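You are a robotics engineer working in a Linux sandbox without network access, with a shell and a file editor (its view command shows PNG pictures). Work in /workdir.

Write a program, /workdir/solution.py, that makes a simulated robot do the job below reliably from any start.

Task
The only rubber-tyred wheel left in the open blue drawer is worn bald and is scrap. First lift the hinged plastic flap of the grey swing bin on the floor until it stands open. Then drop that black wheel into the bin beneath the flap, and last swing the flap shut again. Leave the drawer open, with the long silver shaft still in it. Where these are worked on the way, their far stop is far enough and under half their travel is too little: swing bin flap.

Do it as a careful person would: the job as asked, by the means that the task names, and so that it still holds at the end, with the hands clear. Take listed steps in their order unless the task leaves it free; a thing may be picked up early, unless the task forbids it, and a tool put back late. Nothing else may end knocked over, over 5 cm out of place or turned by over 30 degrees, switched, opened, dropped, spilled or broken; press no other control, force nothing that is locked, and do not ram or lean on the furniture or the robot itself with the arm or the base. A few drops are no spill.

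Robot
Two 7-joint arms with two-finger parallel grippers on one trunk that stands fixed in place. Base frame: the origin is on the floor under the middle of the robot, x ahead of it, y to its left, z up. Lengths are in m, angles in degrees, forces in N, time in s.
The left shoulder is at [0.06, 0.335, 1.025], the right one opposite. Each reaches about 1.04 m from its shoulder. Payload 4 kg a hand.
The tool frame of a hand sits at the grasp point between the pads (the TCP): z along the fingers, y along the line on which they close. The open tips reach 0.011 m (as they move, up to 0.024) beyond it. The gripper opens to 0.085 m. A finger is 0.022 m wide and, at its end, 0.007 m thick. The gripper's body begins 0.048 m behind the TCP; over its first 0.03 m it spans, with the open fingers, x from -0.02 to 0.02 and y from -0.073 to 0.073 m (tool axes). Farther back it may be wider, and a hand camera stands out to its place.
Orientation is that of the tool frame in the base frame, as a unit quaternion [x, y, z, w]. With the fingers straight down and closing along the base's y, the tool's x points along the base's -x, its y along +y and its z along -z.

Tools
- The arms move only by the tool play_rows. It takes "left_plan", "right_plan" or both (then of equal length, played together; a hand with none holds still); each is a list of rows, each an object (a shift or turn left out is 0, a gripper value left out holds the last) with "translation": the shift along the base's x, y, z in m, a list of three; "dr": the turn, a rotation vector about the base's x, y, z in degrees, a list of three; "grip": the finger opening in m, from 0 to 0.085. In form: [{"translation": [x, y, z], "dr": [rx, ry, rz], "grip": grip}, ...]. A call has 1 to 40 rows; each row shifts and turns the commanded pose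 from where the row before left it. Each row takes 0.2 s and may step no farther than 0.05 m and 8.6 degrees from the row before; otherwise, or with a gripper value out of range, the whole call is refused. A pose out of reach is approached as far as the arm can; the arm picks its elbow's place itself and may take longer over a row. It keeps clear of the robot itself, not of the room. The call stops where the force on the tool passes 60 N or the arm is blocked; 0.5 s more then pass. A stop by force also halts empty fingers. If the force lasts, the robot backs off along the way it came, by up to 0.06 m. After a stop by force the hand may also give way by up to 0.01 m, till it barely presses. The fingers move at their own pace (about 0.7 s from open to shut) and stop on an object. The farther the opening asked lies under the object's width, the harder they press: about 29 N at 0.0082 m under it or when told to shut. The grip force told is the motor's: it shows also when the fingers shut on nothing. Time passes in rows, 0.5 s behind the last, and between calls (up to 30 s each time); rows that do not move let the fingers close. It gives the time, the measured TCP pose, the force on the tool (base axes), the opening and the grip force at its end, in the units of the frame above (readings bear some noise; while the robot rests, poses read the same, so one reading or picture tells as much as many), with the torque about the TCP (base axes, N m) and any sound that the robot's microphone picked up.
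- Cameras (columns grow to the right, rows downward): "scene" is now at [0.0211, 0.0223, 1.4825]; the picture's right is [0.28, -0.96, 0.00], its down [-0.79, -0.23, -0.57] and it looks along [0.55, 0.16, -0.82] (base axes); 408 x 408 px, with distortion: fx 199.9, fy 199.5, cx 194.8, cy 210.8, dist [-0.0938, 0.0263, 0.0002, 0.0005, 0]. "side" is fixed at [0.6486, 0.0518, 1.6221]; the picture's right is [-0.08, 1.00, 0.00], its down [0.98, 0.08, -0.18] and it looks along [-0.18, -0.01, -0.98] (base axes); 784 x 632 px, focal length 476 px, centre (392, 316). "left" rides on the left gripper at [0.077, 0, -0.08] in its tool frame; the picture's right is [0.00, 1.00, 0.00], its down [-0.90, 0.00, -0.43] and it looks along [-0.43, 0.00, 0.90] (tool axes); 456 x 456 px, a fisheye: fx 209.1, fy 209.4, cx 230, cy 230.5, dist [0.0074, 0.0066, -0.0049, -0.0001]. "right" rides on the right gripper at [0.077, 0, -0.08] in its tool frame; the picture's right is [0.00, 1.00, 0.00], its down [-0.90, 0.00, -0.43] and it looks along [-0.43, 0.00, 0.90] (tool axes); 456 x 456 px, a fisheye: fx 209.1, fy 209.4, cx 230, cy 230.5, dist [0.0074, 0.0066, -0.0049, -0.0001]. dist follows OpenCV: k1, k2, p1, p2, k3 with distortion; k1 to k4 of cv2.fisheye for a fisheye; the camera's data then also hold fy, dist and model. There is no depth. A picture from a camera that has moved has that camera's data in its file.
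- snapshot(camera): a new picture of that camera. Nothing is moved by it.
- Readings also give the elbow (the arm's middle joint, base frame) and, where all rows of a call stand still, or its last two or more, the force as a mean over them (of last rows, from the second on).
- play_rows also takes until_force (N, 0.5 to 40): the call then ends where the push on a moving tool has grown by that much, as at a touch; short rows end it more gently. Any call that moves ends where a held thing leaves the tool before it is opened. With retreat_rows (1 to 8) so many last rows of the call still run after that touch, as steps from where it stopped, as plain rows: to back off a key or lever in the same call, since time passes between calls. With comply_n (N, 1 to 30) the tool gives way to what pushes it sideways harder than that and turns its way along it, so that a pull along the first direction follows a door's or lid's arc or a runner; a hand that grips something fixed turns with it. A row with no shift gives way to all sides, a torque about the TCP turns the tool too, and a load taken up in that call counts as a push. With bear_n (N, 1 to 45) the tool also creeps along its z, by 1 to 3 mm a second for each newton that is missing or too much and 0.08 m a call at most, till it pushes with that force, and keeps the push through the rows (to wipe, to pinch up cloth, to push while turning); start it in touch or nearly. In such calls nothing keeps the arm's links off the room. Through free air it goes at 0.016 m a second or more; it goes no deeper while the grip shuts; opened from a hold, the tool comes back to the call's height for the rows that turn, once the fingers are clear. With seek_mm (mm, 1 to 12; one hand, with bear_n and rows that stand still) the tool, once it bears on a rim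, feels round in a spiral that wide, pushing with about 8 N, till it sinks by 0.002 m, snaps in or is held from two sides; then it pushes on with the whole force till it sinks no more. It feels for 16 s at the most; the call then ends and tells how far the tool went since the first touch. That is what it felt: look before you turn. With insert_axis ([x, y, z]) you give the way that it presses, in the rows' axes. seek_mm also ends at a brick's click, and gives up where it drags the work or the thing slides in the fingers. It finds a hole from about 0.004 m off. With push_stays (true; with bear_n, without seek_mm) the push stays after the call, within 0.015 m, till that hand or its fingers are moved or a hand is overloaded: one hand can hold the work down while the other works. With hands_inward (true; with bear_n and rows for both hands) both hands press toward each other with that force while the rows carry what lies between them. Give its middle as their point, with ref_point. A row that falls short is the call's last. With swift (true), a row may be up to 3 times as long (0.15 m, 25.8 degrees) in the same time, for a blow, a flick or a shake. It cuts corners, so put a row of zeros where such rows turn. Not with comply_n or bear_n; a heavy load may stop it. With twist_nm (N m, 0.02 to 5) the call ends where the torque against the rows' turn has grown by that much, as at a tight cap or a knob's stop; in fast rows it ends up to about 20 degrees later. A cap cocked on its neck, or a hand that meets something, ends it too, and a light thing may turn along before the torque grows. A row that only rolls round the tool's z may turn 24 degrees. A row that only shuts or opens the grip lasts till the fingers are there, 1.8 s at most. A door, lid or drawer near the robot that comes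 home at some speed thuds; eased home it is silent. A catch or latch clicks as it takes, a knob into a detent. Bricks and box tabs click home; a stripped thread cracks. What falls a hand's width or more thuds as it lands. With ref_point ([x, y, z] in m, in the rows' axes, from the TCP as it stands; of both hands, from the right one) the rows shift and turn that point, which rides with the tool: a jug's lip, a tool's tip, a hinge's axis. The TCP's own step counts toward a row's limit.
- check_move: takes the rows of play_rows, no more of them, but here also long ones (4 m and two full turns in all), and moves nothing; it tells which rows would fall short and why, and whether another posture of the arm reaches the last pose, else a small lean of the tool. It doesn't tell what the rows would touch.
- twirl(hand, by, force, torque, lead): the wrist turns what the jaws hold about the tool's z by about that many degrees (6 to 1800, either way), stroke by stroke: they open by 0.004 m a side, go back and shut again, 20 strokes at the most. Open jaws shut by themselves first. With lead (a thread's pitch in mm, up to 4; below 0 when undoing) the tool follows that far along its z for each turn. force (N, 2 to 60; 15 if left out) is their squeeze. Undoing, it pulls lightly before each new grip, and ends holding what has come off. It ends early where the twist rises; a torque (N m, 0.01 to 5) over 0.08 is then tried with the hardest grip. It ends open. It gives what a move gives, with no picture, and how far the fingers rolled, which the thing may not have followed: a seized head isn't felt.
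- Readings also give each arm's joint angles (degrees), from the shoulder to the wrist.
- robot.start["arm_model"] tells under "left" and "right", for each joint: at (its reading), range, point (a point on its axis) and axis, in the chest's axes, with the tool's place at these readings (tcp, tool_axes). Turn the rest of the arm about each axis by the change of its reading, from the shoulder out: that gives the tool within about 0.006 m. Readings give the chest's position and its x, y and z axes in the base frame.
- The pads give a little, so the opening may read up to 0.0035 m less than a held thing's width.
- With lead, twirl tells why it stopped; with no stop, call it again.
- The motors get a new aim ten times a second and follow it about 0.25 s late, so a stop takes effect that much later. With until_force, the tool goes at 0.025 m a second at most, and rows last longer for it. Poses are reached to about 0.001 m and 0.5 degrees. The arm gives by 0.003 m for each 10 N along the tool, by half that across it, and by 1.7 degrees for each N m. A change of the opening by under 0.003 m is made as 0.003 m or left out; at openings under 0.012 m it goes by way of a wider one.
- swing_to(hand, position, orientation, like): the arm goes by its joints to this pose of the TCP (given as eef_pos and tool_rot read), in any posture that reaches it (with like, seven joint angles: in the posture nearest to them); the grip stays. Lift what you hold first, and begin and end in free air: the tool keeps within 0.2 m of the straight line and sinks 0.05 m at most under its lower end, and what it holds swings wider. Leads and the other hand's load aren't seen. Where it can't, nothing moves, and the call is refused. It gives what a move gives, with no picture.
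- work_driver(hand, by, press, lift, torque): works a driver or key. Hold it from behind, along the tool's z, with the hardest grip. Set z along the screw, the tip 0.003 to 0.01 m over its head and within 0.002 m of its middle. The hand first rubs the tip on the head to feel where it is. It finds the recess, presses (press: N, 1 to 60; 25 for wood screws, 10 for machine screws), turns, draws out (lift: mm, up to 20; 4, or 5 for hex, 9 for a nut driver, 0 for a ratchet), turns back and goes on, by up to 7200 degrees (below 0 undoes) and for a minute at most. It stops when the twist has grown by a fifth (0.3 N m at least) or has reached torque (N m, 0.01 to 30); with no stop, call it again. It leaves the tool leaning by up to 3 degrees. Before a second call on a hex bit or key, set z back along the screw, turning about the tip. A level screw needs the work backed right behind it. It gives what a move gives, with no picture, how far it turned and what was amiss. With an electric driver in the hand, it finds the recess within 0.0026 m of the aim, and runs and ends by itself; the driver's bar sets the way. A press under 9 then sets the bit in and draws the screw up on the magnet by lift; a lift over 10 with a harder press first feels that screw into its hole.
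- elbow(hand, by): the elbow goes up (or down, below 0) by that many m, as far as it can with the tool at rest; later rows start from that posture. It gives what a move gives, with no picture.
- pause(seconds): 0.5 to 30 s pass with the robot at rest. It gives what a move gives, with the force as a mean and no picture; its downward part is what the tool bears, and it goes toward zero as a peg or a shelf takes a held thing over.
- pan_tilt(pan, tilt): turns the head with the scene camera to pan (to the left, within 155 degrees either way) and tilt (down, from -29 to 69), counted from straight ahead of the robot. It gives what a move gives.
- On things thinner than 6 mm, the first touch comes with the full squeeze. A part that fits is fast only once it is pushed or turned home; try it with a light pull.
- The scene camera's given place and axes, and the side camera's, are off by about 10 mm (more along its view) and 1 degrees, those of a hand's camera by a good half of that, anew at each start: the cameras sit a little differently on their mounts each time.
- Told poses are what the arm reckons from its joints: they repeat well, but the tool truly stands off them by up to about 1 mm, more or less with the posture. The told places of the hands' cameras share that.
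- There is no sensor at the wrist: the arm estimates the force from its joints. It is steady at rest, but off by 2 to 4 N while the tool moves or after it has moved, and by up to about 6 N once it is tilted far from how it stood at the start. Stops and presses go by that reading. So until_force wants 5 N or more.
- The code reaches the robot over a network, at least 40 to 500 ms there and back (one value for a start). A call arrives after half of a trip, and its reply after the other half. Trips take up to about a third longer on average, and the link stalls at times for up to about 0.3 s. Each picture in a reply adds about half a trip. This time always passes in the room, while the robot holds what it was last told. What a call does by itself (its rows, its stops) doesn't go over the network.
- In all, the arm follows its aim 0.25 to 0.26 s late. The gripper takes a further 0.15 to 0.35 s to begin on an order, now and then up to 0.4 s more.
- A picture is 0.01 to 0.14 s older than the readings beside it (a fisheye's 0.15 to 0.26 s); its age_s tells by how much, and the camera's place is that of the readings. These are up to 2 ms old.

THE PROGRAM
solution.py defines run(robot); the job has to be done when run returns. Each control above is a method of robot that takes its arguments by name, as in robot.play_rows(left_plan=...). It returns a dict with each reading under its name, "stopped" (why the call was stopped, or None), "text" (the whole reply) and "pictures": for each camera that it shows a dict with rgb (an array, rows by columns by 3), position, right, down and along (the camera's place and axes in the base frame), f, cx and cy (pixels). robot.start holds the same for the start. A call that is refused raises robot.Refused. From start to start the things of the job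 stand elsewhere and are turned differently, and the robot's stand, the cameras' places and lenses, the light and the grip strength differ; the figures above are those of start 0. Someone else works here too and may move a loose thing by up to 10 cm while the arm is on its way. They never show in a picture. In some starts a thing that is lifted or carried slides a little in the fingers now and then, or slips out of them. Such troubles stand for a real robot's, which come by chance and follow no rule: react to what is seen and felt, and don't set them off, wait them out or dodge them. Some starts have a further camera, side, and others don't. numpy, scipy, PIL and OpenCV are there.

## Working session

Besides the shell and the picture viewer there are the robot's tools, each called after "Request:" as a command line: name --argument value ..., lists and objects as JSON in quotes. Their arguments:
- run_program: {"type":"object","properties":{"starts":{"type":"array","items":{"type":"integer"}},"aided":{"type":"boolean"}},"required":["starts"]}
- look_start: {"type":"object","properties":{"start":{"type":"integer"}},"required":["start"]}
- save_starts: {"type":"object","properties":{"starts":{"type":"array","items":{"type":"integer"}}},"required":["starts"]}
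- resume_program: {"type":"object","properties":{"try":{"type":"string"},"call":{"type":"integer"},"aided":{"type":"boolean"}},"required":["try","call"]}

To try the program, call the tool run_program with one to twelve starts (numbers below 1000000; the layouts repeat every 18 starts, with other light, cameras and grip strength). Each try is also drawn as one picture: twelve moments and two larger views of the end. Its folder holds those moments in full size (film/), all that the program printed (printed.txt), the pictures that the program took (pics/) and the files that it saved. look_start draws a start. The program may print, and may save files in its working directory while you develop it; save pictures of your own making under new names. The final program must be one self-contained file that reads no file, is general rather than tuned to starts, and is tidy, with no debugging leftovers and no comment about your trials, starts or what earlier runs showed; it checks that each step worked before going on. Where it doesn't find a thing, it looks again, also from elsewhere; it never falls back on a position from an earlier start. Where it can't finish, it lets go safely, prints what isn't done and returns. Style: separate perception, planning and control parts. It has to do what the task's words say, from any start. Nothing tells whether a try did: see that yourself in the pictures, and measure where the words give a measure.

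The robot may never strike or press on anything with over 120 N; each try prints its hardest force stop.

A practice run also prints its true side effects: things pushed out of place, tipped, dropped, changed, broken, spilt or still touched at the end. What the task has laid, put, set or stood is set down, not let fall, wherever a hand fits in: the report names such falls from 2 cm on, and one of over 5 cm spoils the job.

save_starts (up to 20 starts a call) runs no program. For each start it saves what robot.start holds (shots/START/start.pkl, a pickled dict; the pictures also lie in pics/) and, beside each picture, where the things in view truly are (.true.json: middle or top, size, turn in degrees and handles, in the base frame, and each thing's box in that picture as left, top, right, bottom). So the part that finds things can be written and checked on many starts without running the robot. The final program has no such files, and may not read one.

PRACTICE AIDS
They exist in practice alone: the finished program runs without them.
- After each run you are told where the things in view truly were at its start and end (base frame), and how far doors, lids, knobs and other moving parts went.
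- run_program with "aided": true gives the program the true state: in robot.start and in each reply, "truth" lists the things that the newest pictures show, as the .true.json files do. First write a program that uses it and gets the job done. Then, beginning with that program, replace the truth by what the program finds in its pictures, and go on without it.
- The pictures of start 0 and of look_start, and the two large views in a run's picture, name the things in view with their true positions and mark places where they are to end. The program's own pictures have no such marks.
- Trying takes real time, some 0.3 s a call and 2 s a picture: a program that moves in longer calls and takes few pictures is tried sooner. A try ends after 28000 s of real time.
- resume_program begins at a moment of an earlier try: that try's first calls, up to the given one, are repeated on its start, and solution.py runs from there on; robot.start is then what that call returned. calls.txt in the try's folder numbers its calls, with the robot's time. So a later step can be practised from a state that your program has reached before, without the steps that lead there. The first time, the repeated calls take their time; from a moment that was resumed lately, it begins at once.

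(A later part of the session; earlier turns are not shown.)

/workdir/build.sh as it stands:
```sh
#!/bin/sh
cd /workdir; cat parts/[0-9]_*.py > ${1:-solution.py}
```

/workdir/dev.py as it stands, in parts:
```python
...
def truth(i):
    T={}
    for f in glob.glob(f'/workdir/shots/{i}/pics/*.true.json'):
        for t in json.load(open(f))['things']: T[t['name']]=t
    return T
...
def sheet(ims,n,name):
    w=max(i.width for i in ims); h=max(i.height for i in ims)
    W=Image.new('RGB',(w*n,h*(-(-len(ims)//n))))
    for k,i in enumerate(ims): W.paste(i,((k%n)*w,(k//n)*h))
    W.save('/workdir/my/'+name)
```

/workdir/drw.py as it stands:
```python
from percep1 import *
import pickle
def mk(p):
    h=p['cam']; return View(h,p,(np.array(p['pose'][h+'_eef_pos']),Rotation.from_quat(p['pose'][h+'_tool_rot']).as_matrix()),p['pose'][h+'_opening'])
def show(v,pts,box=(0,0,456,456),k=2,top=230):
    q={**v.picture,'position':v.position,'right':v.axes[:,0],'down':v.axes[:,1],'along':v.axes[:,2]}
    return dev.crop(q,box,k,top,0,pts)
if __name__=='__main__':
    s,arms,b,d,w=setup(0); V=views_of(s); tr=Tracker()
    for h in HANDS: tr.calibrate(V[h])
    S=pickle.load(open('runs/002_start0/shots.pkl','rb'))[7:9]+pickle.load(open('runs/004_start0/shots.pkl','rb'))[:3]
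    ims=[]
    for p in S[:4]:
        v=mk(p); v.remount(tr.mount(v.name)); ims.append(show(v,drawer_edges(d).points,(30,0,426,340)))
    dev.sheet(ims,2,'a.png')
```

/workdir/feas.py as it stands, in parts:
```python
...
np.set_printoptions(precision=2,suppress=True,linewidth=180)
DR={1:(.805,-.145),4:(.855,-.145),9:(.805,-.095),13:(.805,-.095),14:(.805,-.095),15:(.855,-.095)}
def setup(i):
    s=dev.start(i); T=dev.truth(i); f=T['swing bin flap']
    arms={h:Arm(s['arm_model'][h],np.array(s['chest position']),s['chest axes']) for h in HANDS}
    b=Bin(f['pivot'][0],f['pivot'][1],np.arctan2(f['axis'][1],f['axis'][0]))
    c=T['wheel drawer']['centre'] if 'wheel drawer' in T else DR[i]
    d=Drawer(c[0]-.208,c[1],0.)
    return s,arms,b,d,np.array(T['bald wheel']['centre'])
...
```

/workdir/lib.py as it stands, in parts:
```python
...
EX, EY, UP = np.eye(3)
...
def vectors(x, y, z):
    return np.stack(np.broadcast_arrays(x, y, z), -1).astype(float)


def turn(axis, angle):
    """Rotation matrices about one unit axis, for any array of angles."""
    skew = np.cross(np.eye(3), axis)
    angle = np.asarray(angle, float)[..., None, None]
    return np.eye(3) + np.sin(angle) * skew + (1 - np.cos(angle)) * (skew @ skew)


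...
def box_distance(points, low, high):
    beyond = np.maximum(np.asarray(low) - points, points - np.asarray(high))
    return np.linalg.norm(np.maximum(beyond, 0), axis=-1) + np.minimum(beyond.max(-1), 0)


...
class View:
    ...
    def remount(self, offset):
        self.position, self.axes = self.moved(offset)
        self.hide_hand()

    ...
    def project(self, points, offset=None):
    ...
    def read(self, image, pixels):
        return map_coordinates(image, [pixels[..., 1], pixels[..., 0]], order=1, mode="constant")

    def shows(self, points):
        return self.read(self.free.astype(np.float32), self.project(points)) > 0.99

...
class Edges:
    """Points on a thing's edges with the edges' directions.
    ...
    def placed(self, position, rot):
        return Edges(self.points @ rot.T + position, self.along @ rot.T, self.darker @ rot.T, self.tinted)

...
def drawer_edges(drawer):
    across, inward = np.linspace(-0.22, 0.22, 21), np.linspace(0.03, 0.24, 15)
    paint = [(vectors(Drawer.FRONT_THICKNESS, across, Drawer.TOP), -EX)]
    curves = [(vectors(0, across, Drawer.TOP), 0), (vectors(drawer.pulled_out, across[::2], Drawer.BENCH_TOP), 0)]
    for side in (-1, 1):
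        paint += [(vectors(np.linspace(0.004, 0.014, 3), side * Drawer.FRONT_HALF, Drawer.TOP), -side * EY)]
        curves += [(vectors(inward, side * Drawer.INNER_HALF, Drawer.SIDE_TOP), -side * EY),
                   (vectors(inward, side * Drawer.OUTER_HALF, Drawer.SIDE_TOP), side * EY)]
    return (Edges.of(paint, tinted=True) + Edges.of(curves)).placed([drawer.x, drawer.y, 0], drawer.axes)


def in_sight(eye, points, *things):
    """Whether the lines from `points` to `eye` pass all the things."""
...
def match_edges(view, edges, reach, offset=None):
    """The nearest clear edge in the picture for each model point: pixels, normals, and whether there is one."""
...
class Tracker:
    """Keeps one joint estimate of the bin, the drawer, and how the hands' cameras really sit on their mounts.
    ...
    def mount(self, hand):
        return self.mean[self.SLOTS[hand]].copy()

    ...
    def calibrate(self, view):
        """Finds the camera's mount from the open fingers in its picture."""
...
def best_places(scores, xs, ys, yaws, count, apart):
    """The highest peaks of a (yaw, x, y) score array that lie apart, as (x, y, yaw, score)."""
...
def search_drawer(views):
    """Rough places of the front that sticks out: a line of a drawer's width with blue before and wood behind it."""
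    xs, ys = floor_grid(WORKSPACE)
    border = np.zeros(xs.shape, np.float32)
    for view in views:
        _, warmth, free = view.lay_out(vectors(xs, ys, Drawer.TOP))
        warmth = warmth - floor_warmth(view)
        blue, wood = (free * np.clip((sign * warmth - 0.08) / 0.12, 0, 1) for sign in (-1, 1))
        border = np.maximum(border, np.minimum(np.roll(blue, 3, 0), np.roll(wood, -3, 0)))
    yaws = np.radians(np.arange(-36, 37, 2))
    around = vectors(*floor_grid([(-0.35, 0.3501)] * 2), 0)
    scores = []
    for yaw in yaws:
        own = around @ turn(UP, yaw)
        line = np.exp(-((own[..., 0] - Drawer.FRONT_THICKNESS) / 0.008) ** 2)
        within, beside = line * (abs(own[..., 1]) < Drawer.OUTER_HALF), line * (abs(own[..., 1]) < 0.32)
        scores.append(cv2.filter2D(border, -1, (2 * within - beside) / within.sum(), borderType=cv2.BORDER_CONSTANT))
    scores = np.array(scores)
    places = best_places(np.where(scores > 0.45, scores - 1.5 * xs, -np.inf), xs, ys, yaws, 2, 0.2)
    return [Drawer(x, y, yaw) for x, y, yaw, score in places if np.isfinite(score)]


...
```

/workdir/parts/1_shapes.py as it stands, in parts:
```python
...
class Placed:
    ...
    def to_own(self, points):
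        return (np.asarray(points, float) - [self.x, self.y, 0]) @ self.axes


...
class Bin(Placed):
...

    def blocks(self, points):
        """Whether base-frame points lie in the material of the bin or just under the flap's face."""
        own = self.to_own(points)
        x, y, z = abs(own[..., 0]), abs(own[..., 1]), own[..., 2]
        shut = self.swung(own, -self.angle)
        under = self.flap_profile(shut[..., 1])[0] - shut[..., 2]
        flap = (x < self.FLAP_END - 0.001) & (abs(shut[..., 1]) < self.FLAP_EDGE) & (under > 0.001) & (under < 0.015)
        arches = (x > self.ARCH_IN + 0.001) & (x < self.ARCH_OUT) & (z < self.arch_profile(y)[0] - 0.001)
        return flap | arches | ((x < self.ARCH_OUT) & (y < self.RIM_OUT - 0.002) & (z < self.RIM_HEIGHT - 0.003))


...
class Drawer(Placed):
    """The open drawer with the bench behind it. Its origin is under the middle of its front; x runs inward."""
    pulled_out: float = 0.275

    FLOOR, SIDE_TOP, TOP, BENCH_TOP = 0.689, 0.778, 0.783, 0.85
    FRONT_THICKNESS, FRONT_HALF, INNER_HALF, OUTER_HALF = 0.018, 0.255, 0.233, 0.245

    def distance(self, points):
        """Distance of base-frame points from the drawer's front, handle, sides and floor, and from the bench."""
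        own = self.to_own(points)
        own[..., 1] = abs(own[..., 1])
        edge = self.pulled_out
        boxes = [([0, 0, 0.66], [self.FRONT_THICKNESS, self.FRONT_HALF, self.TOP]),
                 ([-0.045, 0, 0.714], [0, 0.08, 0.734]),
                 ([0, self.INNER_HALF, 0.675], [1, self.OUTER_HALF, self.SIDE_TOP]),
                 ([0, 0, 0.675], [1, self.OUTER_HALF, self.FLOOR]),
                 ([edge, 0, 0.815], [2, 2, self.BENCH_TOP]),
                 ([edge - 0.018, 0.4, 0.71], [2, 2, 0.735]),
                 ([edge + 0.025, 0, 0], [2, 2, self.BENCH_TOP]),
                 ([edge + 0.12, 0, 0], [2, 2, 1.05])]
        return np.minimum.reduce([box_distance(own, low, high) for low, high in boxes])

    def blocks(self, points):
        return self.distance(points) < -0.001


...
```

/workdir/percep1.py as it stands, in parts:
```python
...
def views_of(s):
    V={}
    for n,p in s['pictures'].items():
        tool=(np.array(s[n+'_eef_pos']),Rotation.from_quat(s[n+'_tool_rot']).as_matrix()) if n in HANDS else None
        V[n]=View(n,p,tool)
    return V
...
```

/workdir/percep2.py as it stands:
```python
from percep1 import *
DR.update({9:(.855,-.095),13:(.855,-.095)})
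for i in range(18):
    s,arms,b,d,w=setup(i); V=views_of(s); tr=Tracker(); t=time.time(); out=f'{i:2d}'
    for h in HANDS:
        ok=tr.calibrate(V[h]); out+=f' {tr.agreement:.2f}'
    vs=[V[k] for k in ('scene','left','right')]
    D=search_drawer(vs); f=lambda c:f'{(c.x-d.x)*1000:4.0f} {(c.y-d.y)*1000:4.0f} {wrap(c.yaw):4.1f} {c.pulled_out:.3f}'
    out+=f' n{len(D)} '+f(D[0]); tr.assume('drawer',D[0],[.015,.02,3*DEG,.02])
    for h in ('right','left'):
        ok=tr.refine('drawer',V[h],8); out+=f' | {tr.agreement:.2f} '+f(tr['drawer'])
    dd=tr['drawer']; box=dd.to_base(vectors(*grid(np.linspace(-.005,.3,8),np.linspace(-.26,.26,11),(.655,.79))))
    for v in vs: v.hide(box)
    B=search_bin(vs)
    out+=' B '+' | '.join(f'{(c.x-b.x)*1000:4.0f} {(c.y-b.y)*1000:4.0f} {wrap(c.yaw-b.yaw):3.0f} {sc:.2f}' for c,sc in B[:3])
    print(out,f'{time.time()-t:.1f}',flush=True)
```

View /workdir/my/a.png

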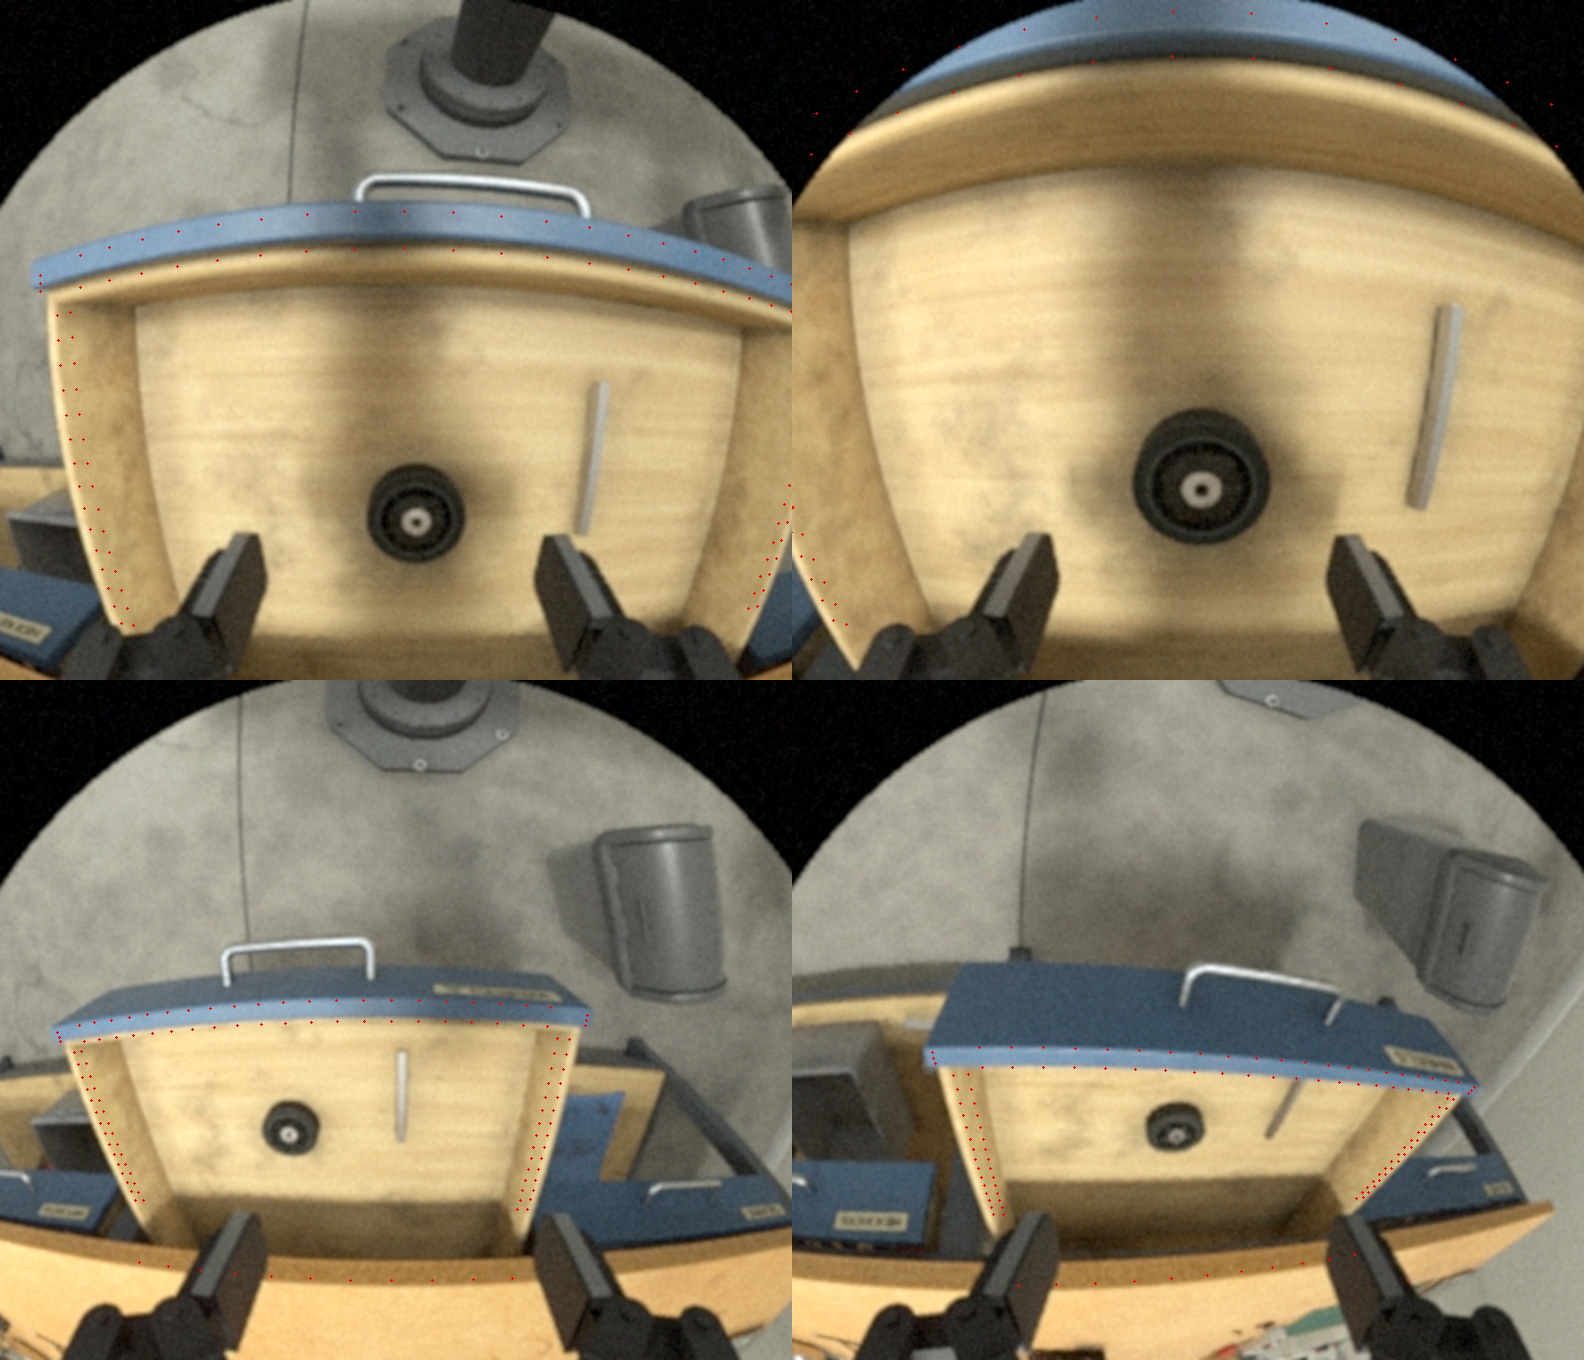

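```bash
cd /workdir; cat > drwfit.py <<'E'
from drw import *
np.set_printoptions(precision=4,suppress=True,linewidth=180)
s,arms,b,d,w=setup(0); V=views_of(s); tr=Tracker()
for h in HANDS: tr.calibrate(V[h])
S=pickle.load(open('runs/002_start0/shots.pkl','rb'))[7:9]+pickle.load(open('runs/004_start0/shots.pkl','rb'))[:3]
vs=[]
for p in S:
    v=mk(p); v.remount(tr.mount(v.name)); vs.append(v)
vs.append(V['right'])
print(dev.truth(0)['wheel drawer'], d)
names='x y yaw thick TOP fhalf STOP outer inner wood FLOOR out BENCH'.split()
def ed(g):
    x,y,yaw,th,TOP,fh,ST,oh,ih,wd,FL,out,BT=g
    across, inward = np.linspace(-0.22, 0.22, 21), np.linspace(0.04, 0.24, 15)
    paint=[(vectors(th,across,TOP),-EX),(vectors(th,across,ST),-EX)]
    cur=[(vectors(0,across,TOP),0),(vectors(out,across,BT),-EX),(vectors(wd,across,FL),-EX),(vectors(wd,across,ST),EX)]
    for side in (-1,1):
        paint+=[(vectors(np.linspace(0.004, 0.014, 3), side * fh, TOP), -side * EY)]
        cur+=[(vectors(inward,side*ih,ST),-side*EY),(vectors(inward,side*oh,ST),side*EY),(vectors(inward,side*ih,FL),side*EY)]
    return (Edges.of(paint,True)+Edges.of(cur)).placed([x,y,0],turn(UP,yaw))
g=np.array([d.x-.004,d.y,0,.018,.783,.26,.772,.251,.24,.03,.689,.279,.85]); M=np.zeros(6)
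def vis(v,g):
    e=ed(g); n=len(e.points); ok=v.shows(e.points); inside=v.position[0]>g[0]+.02
    k=np.arange(n)
    if inside: ok&=~(k<21)
    else: ok&=~((k>=21)&(k<42)); ok&=~((k>=48+42)&(k<48+84))
    ok&=in_sight(v.position,e.points+[0,0,.002],replace(d,x=g[0]))|(e.points[:,2]>.75)
    return ok
for rad in (5,4,3,2.5,2,2):
    ok=[vis(v,g) for v in vs]
    obs=[match_edges(v,ed(g)[o],rad,M) for v,o in zip(vs,ok)]
    def res(x):
        e=ed(x[:13]); R=[x[13:]/np.array([.001,.001,.001,.006,.006,.006])]
        for v,o,(f,n,m) in zip(vs,ok,obs):
            r=np.sum((v.project(e.points[o],x[13:])-f)*n,1)*m; R.append(np.sign(r)*np.sqrt(np.log1p((r/.6)**2)))
        return np.concatenate(R)
    o=least_squares(res,np.r_[g,M],x_scale=1e-3); g,M=o.x[:13],o.x[13:]
    print(rad,o.cost,len(o.fun),dict(zip(names,g.round(4).tolist())),M)
ims=[]
for v,o in list(zip(vs,ok))[:4]:
    v.remount(M); ims.append(show(v,ed(g).points[o],(30,0,426,340)))
dev.sheet(ims,2,'a.png')
E
python drwfit.py
```

```text
{'name': 'wheel drawer', 'centre': [0.805, -0.145, 0.71], 'handles': [[0.557, -0.145, 0.724]], 'moves': 'slides', 'axis': [-1.0, 0.0, 0.0], 'now': 0.3, 'shut_open': [0.0, 0.4], 'box': [-9, 256, 126, 371]} Drawer(x=0.5970000000000001, y=-0.145, yaw=0.0, pulled_out=0.275)
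5 212.0198648987413 628 {'x': 0.5919, 'y': -0.1455, 'yaw': -0.0012, 'thick': 0.0169, 'TOP': 0.7884, 'fhalf': 0.261, 'STOP': 0.779, 'outer': 0.2581, 'inner': 0.2461, 'wood': 0.0299, 'FLOOR': 0.6943, 'out': 0.279, 'BENCH': 0.8581} [-0.0001  0.0008 -0.0026  0.0004  0.0021  0.0003]
4 154.0571123582286 613 {'x': 0.5913, 'y': -0.1461, 'yaw': -0.0009, 'thick': 0.0168, 'TOP': 0.7879, 'fhalf': 0.2609, 'STOP': 0.7783, 'outer': 0.2578, 'inner': 0.2465, 'wood': 0.0297, 'FLOOR': 0.6927, 'out': 0.2796, 'BENCH': 0.8568} [-0.0003  0.0004 -0.0023  0.0019  0.0011 -0.0002]
3 149.74161566217037 613 {'x': 0.5913, 'y': -0.146, 'yaw': -0.001, 'thick': 0.0168, 'TOP': 0.7879, 'fhalf': 0.261, 'STOP': 0.7783, 'outer': 0.2578, 'inner': 0.2465, 'wood': 0.0296, 'FLOOR': 0.6925, 'out': 0.2796, 'BENCH': 0.8567} [-0.0003  0.0004 -0.0023  0.002   0.0013 -0.    ]
2.5 144.86450944652404 613 {'x': 0.5912, 'y': -0.146, 'yaw': -0.0009, 'thick': 0.0168, 'TOP': 0.7879, 'fhalf': 0.2611, 'STOP': 0.7783, 'outer': 0.2578, 'inner': 0.2465, 'wood': 0.0296, 'FLOOR': 0.6924, 'out': 0.2798, 'BENCH': 0.8567} [-0.0003  0.0003 -0.0023  0.0019  0.0014 -0.0002]
2 134.6531750329745 613 {'x': 0.5912, 'y': -0.1461, 'yaw': -0.0013, 'thick': 0.0168, 'TOP': 0.7879, 'fhalf': 0.261, 'STOP': 0.7783, 'outer': 0.2577, 'inner': 0.2465, 'wood': 0.0295, 'FLOOR': 0.6924, 'out': 0.2796, 'BENCH': 0.8566} [-0.0003  0.0003 -0.0023  0.002   0.001   0.    ]
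2 135.61143681585568 613 {'x': 0.5911, 'y': -0.146, 'yaw': -0.0009, 'thick': 0.0168, 'TOP': 0.7878, 'fhalf': 0.2612, 'STOP': 0.7782, 'outer': 0.2577, 'inner': 0.2464, 'wood': 0.0295, 'FLOOR': 0.6921, 'out': 0.28, 'BENCH': 0.8564} [-0.0003  0.0003 -0.0022  0.0021  0.0014 -0.0002]
```

View /workdir/my/a.png

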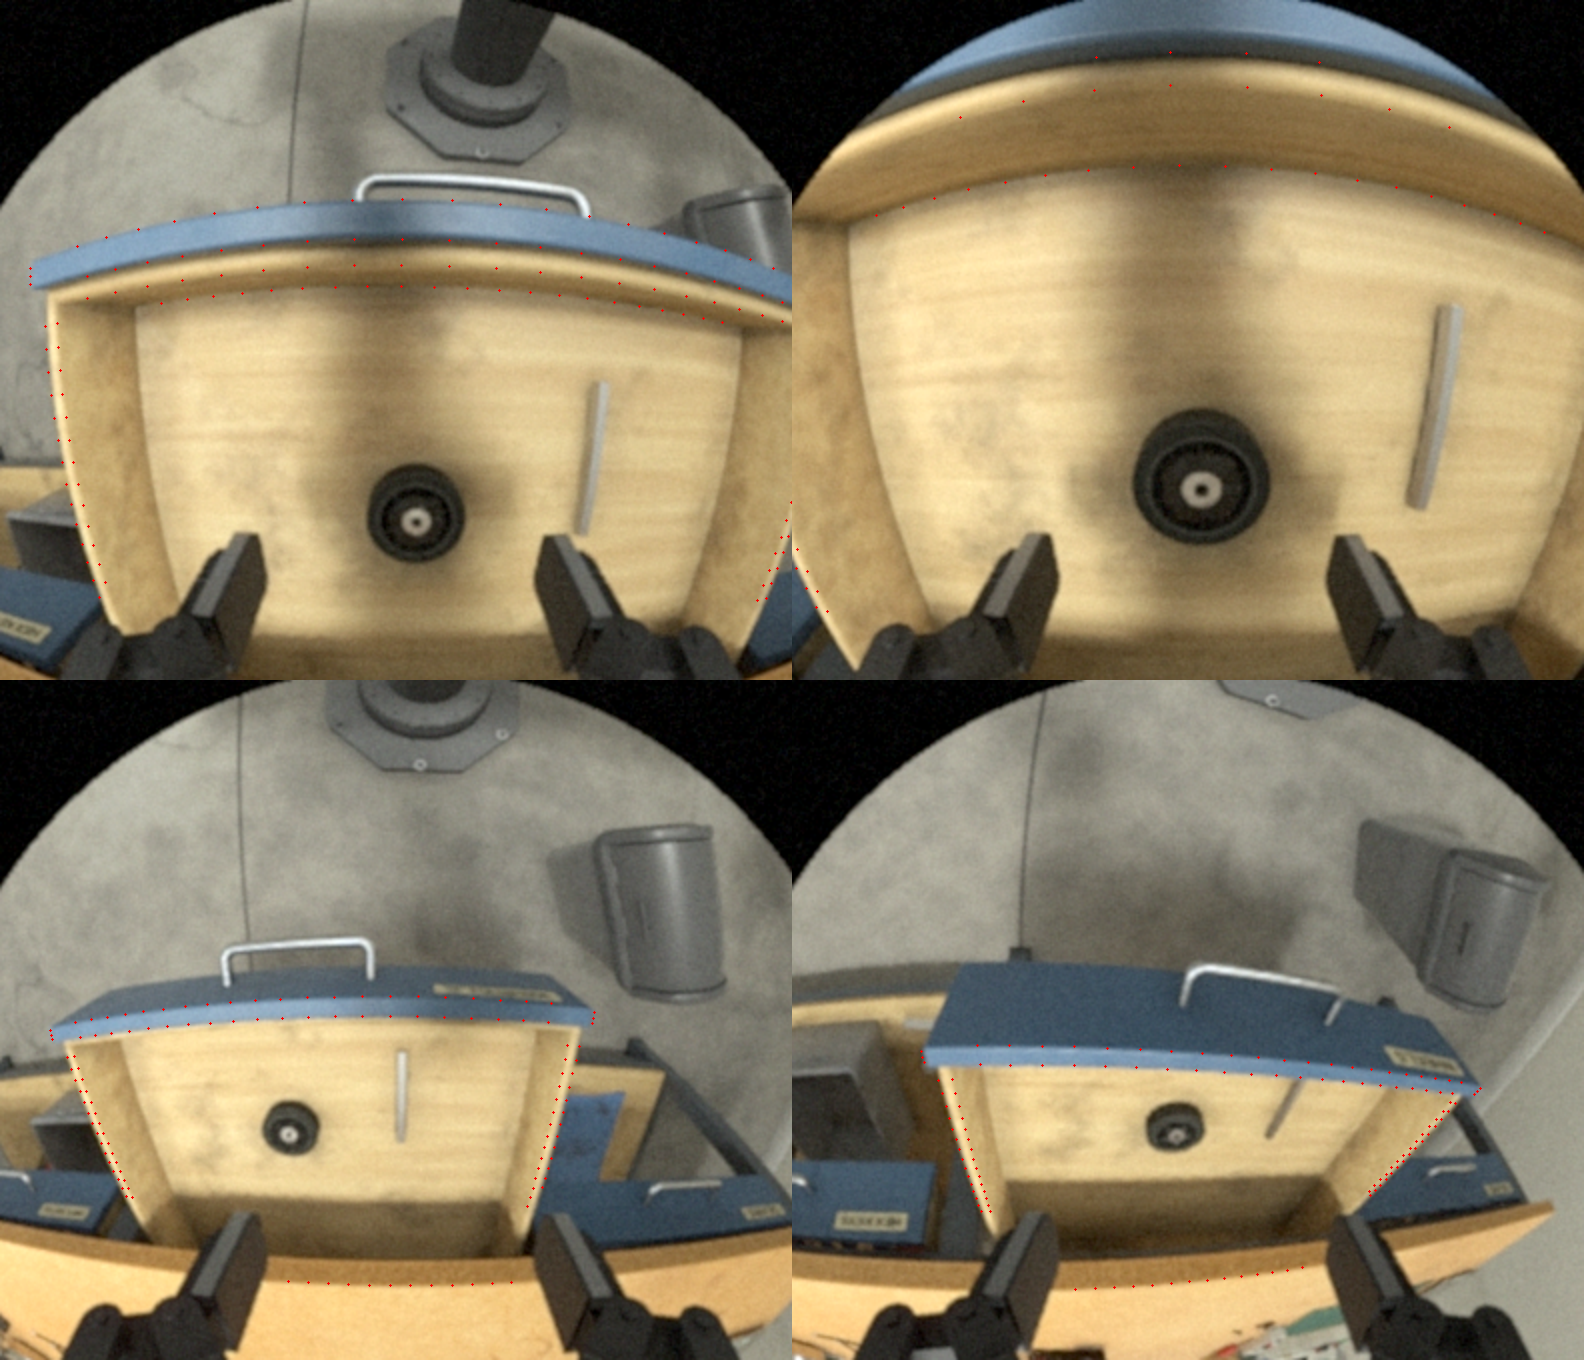

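```bash
cd /workdir; python - <<'E'
s=open('parts/1_shapes.py').read()
a=s.index('    pulled_out: float = 0.275'); b=s.index('    def blocks(self, points):\n        return self.distance')
s=s[:a]+'''    pulled_out: float = 0.28

    FLOOR, SIDE_TOP, TOP, BENCH_TOP = 0.689, 0.777, 0.7865, 0.855
    FRONT_THICKNESS, FRONT_HALF = 0.0172, 0.261
    INNER_FRONT, INNER_HALF, OUTER_HALF = 0.03, 0.2462, 0.258

    def distance(self, points):
        """Distance of base-frame points from the drawer's front, handle, walls and floor, and from the bench."""
        own = self.to_own(points)
        own[..., 1] = abs(own[..., 1])
        edge = self.pulled_out
        boxes = [([0, 0, 0.66], [self.FRONT_THICKNESS, self.FRONT_HALF, self.TOP]),
                 ([-0.04, 0, 0.714], [0, 0.08, 0.734]),
                 ([0, 0, 0.675], [self.INNER_FRONT, self.OUTER_HALF, self.SIDE_TOP]),
                 ([0, self.INNER_HALF, 0.675], [1, self.OUTER_HALF, self.SIDE_TOP]),
                 ([0, 0, 0.675], [1, self.OUTER_HALF, self.FLOOR]),
                 ([edge, 0, 0.815], [2, 2, self.BENCH_TOP]),
                 ([edge - 0.018, 0.4, 0.71], [2, 2, 0.735]),
                 ([edge + 0.02, self.INNER_HALF, 0], [2, 2, self.BENCH_TOP]),
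                 ([edge + 0.02, 0, 0], [2, 2, self.FLOOR]),
                 ([edge + 0.02, 0, 0.79], [2, 2, self.BENCH_TOP]),
                 ([edge + 0.12, 0, 0], [2, 2, 1.05])]
        return np.minimum.reduce([box_distance(own, low, high) for low, high in boxes])

'''+s[b:]
open('parts/1_shapes.py','w').write(s)
s=open('parts/2_perception.py').read()
s=s.replace('''    scores = np.array(scores)
    places = best_places(np.where(scores > 0.45, scores - 1.5 * xs, -np.inf), xs, ys, yaws, 2, 0.2)
    return [Drawer(x, y, yaw) for x, y, yaw, score in places if np.isfinite(score)]''','''    places = sorted(best_places(np.array(scores), xs, ys, yaws, 8, 0.2), key=lambda place: 1.5 * place[0] - place[3])
    return [Drawer(x, y, yaw) for x, y, yaw, score in places if score > 0.45]''')
s=s.replace("inward = np.linspace(-0.22, 0.22, 21), np.linspace(0.03, 0.24, 15)","inward = np.linspace(-0.23, 0.23, 21), np.linspace(0.04, 0.25, 15)")
s=s.replace("(vectors(drawer.pulled_out, across[::2], Drawer.BENCH_TOP), 0)]","(vectors(drawer.pulled_out, across[::2], Drawer.BENCH_TOP), -EX)]")
s=s.replace("(abs(own[..., 1]) < 0.32)","(abs(own[..., 1]) < 0.34)")
open('parts/2_perception.py','w').write(s)
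s=open('feas.py').read()
s=s.replace("c[0]-.208","c[0]-.214").replace("9:(.805,-.095),13:(.805,-.095)","9:(.855,-.095),13:(.855,-.095)")
open('feas.py','w').write(s)
E
./build.sh lib.py; python percep2.py
```

```text
 0 0.96 0.95 n7   29  -20  0.0 0.280 | 0.46   29  -20  0.0 0.280 | 0.00   29  -20  0.0 0.280 B    4  -12  -0 0.45 |  -26   -7  -0 0.32 |   14  -42  -8 0.32 1.6
 1 0.95 0.97 n6   14   -5  2.0 0.280 | 0.87    6   -0  0.0 0.280 | 0.00    6   -0  0.0 0.280 B   -2   -5   2 0.40 |  -32   -5  10 0.33 |   28  -10  -6 0.29 1.4
 2 1.00 0.99 n8    9    0  0.0 0.280 | 0.98    3   -0  0.1 0.280 | 0.00    3   -0  0.1 0.280 B    3   -2   2 0.54 |  -27    3   6 0.33 |   33   -7   2 0.33 1.5
 3 0.99 0.99 n8    9    5  0.0 0.280 | 1.00    2   -2 -0.1 0.280 | 0.73    2   -2 -0.0 0.280 B   -2   -3  -1 0.51 |  -32  -18  -5 0.34 |   23   17   7 0.30 1.6
 4 0.96 0.89 n5    9   65  4.0 0.280 | 0.45    9   65  4.0 0.280 | 0.00    9   65  4.0 0.280 B   -4   -6  -1 0.32 |  -34   -6   3 0.25 |  -64  -11  -1 0.22 1.6
 5 0.99 0.99 n6   -1   -5 -2.0 0.280 | 0.92    1    0  0.2 0.280 | 0.62    1    0  0.2 0.280 B   -3   -3  -0 0.44 |    2  -33  -8 0.30 |  -33  -18  -0 0.28 1.6
 6 0.93 0.99 n4   -1    0 -2.0 0.280 | 0.00   -1    0 -2.0 0.280 | 0.79   -2   -0 -0.5 0.282 B   -5   -6   1 0.51 |  -10  -36  -3 0.35 |    0   24   5 0.30 1.6
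 7 0.99 1.00 n6    4   20 -2.0 0.280 | 0.91    1    3  0.0 0.280 | 0.00    1    3  0.0 0.280 B    0    2  -0 0.49 |   10   32  -0 0.41 |  -10  -28  -0 0.33 1.5
 8 0.97 0.97 n6    4    0  0.0 0.280 | 0.98    1   -1  0.2 0.281 | 0.00    1   -1  0.2 0.281 B   -2   -4   1 0.48 |  -32   -9   1 0.37 |   28   -4  -7 0.29 1.6
 9 0.97 0.96 n7    9   10  4.0 0.280 | 0.60   -1    8  0.5 0.280 | 0.43   -1    8  0.5 0.280 B   -4   -8   1 0.49 |  -24  -33  -3 0.35 |  -49  -83   1 0.31 1.6
10 0.99 0.99 n7   14    5  0.0 0.280 | 0.00   14    5  0.0 0.280 | 0.00   14    5  0.0 0.280 B    0   -0  -1 0.47 |  -20   25   7 0.32 |   20  -25  -9 0.29 1.4
11 0.89 0.93 n7    9   20 -2.0 0.280 | 0.98    2   -3  0.1 0.280 | 0.85    2   -2  0.2 0.283 B   -8   17   2 0.36 |  -38   17  -6 0.26 |   -3  -13  -2 0.25 1.8
12 0.99 0.93 n7   39   -5  0.0 0.280 | 0.46   39   -5  0.0 0.280 | 0.00   39   -5  0.0 0.280 B   -2   -1  -1 0.42 |   23   89   3 0.33 |   -7  -31  -5 0.30 1.5
13 0.96 0.93 n6    9   15  2.0 0.280 | 0.97    3    3  0.4 0.280 | 0.79    2    3  0.4 0.278 B   -5    2  -1 0.48 |  -30   22  11 0.31 |  -30  -18   3 0.30 1.8
14 0.99 0.97 n5  -11  -10  0.0 0.280 | 0.00  -11  -10  0.0 0.280 | 0.00  -11  -10  0.0 0.280 B   -5   -5   2 0.48 |  -25  -30   2 0.34 |  -35   10  14 0.30 1.4
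15 0.99 0.96 n6   14  -20  2.0 0.280 | 1.00   -0   -2  0.1 0.280 | 0.00   -0   -2  0.1 0.280 B   -4   -1  -1 0.41 |  -29   19   7 0.30 |   16  -26  -5 0.29 1.5
16 1.00 0.92 n7   -6    5 -2.0 0.280 | 0.97    1   -0 -0.1 0.280 | 0.93    2   -2 -0.1 0.281 B   -1   -8  -2 0.29 |  -31   -8   2 0.26 |  -21  -38  -6 0.22 1.8
17 0.95 0.93 n5   -6   25 -2.0 0.280 | 0.55   -6   25 -2.0 0.280 | 0.00   -6   25 -2.0 0.280 B    1   -3   0 0.40 |   16   27  12 0.26 |  -24   17   0 0.26 1.6
```

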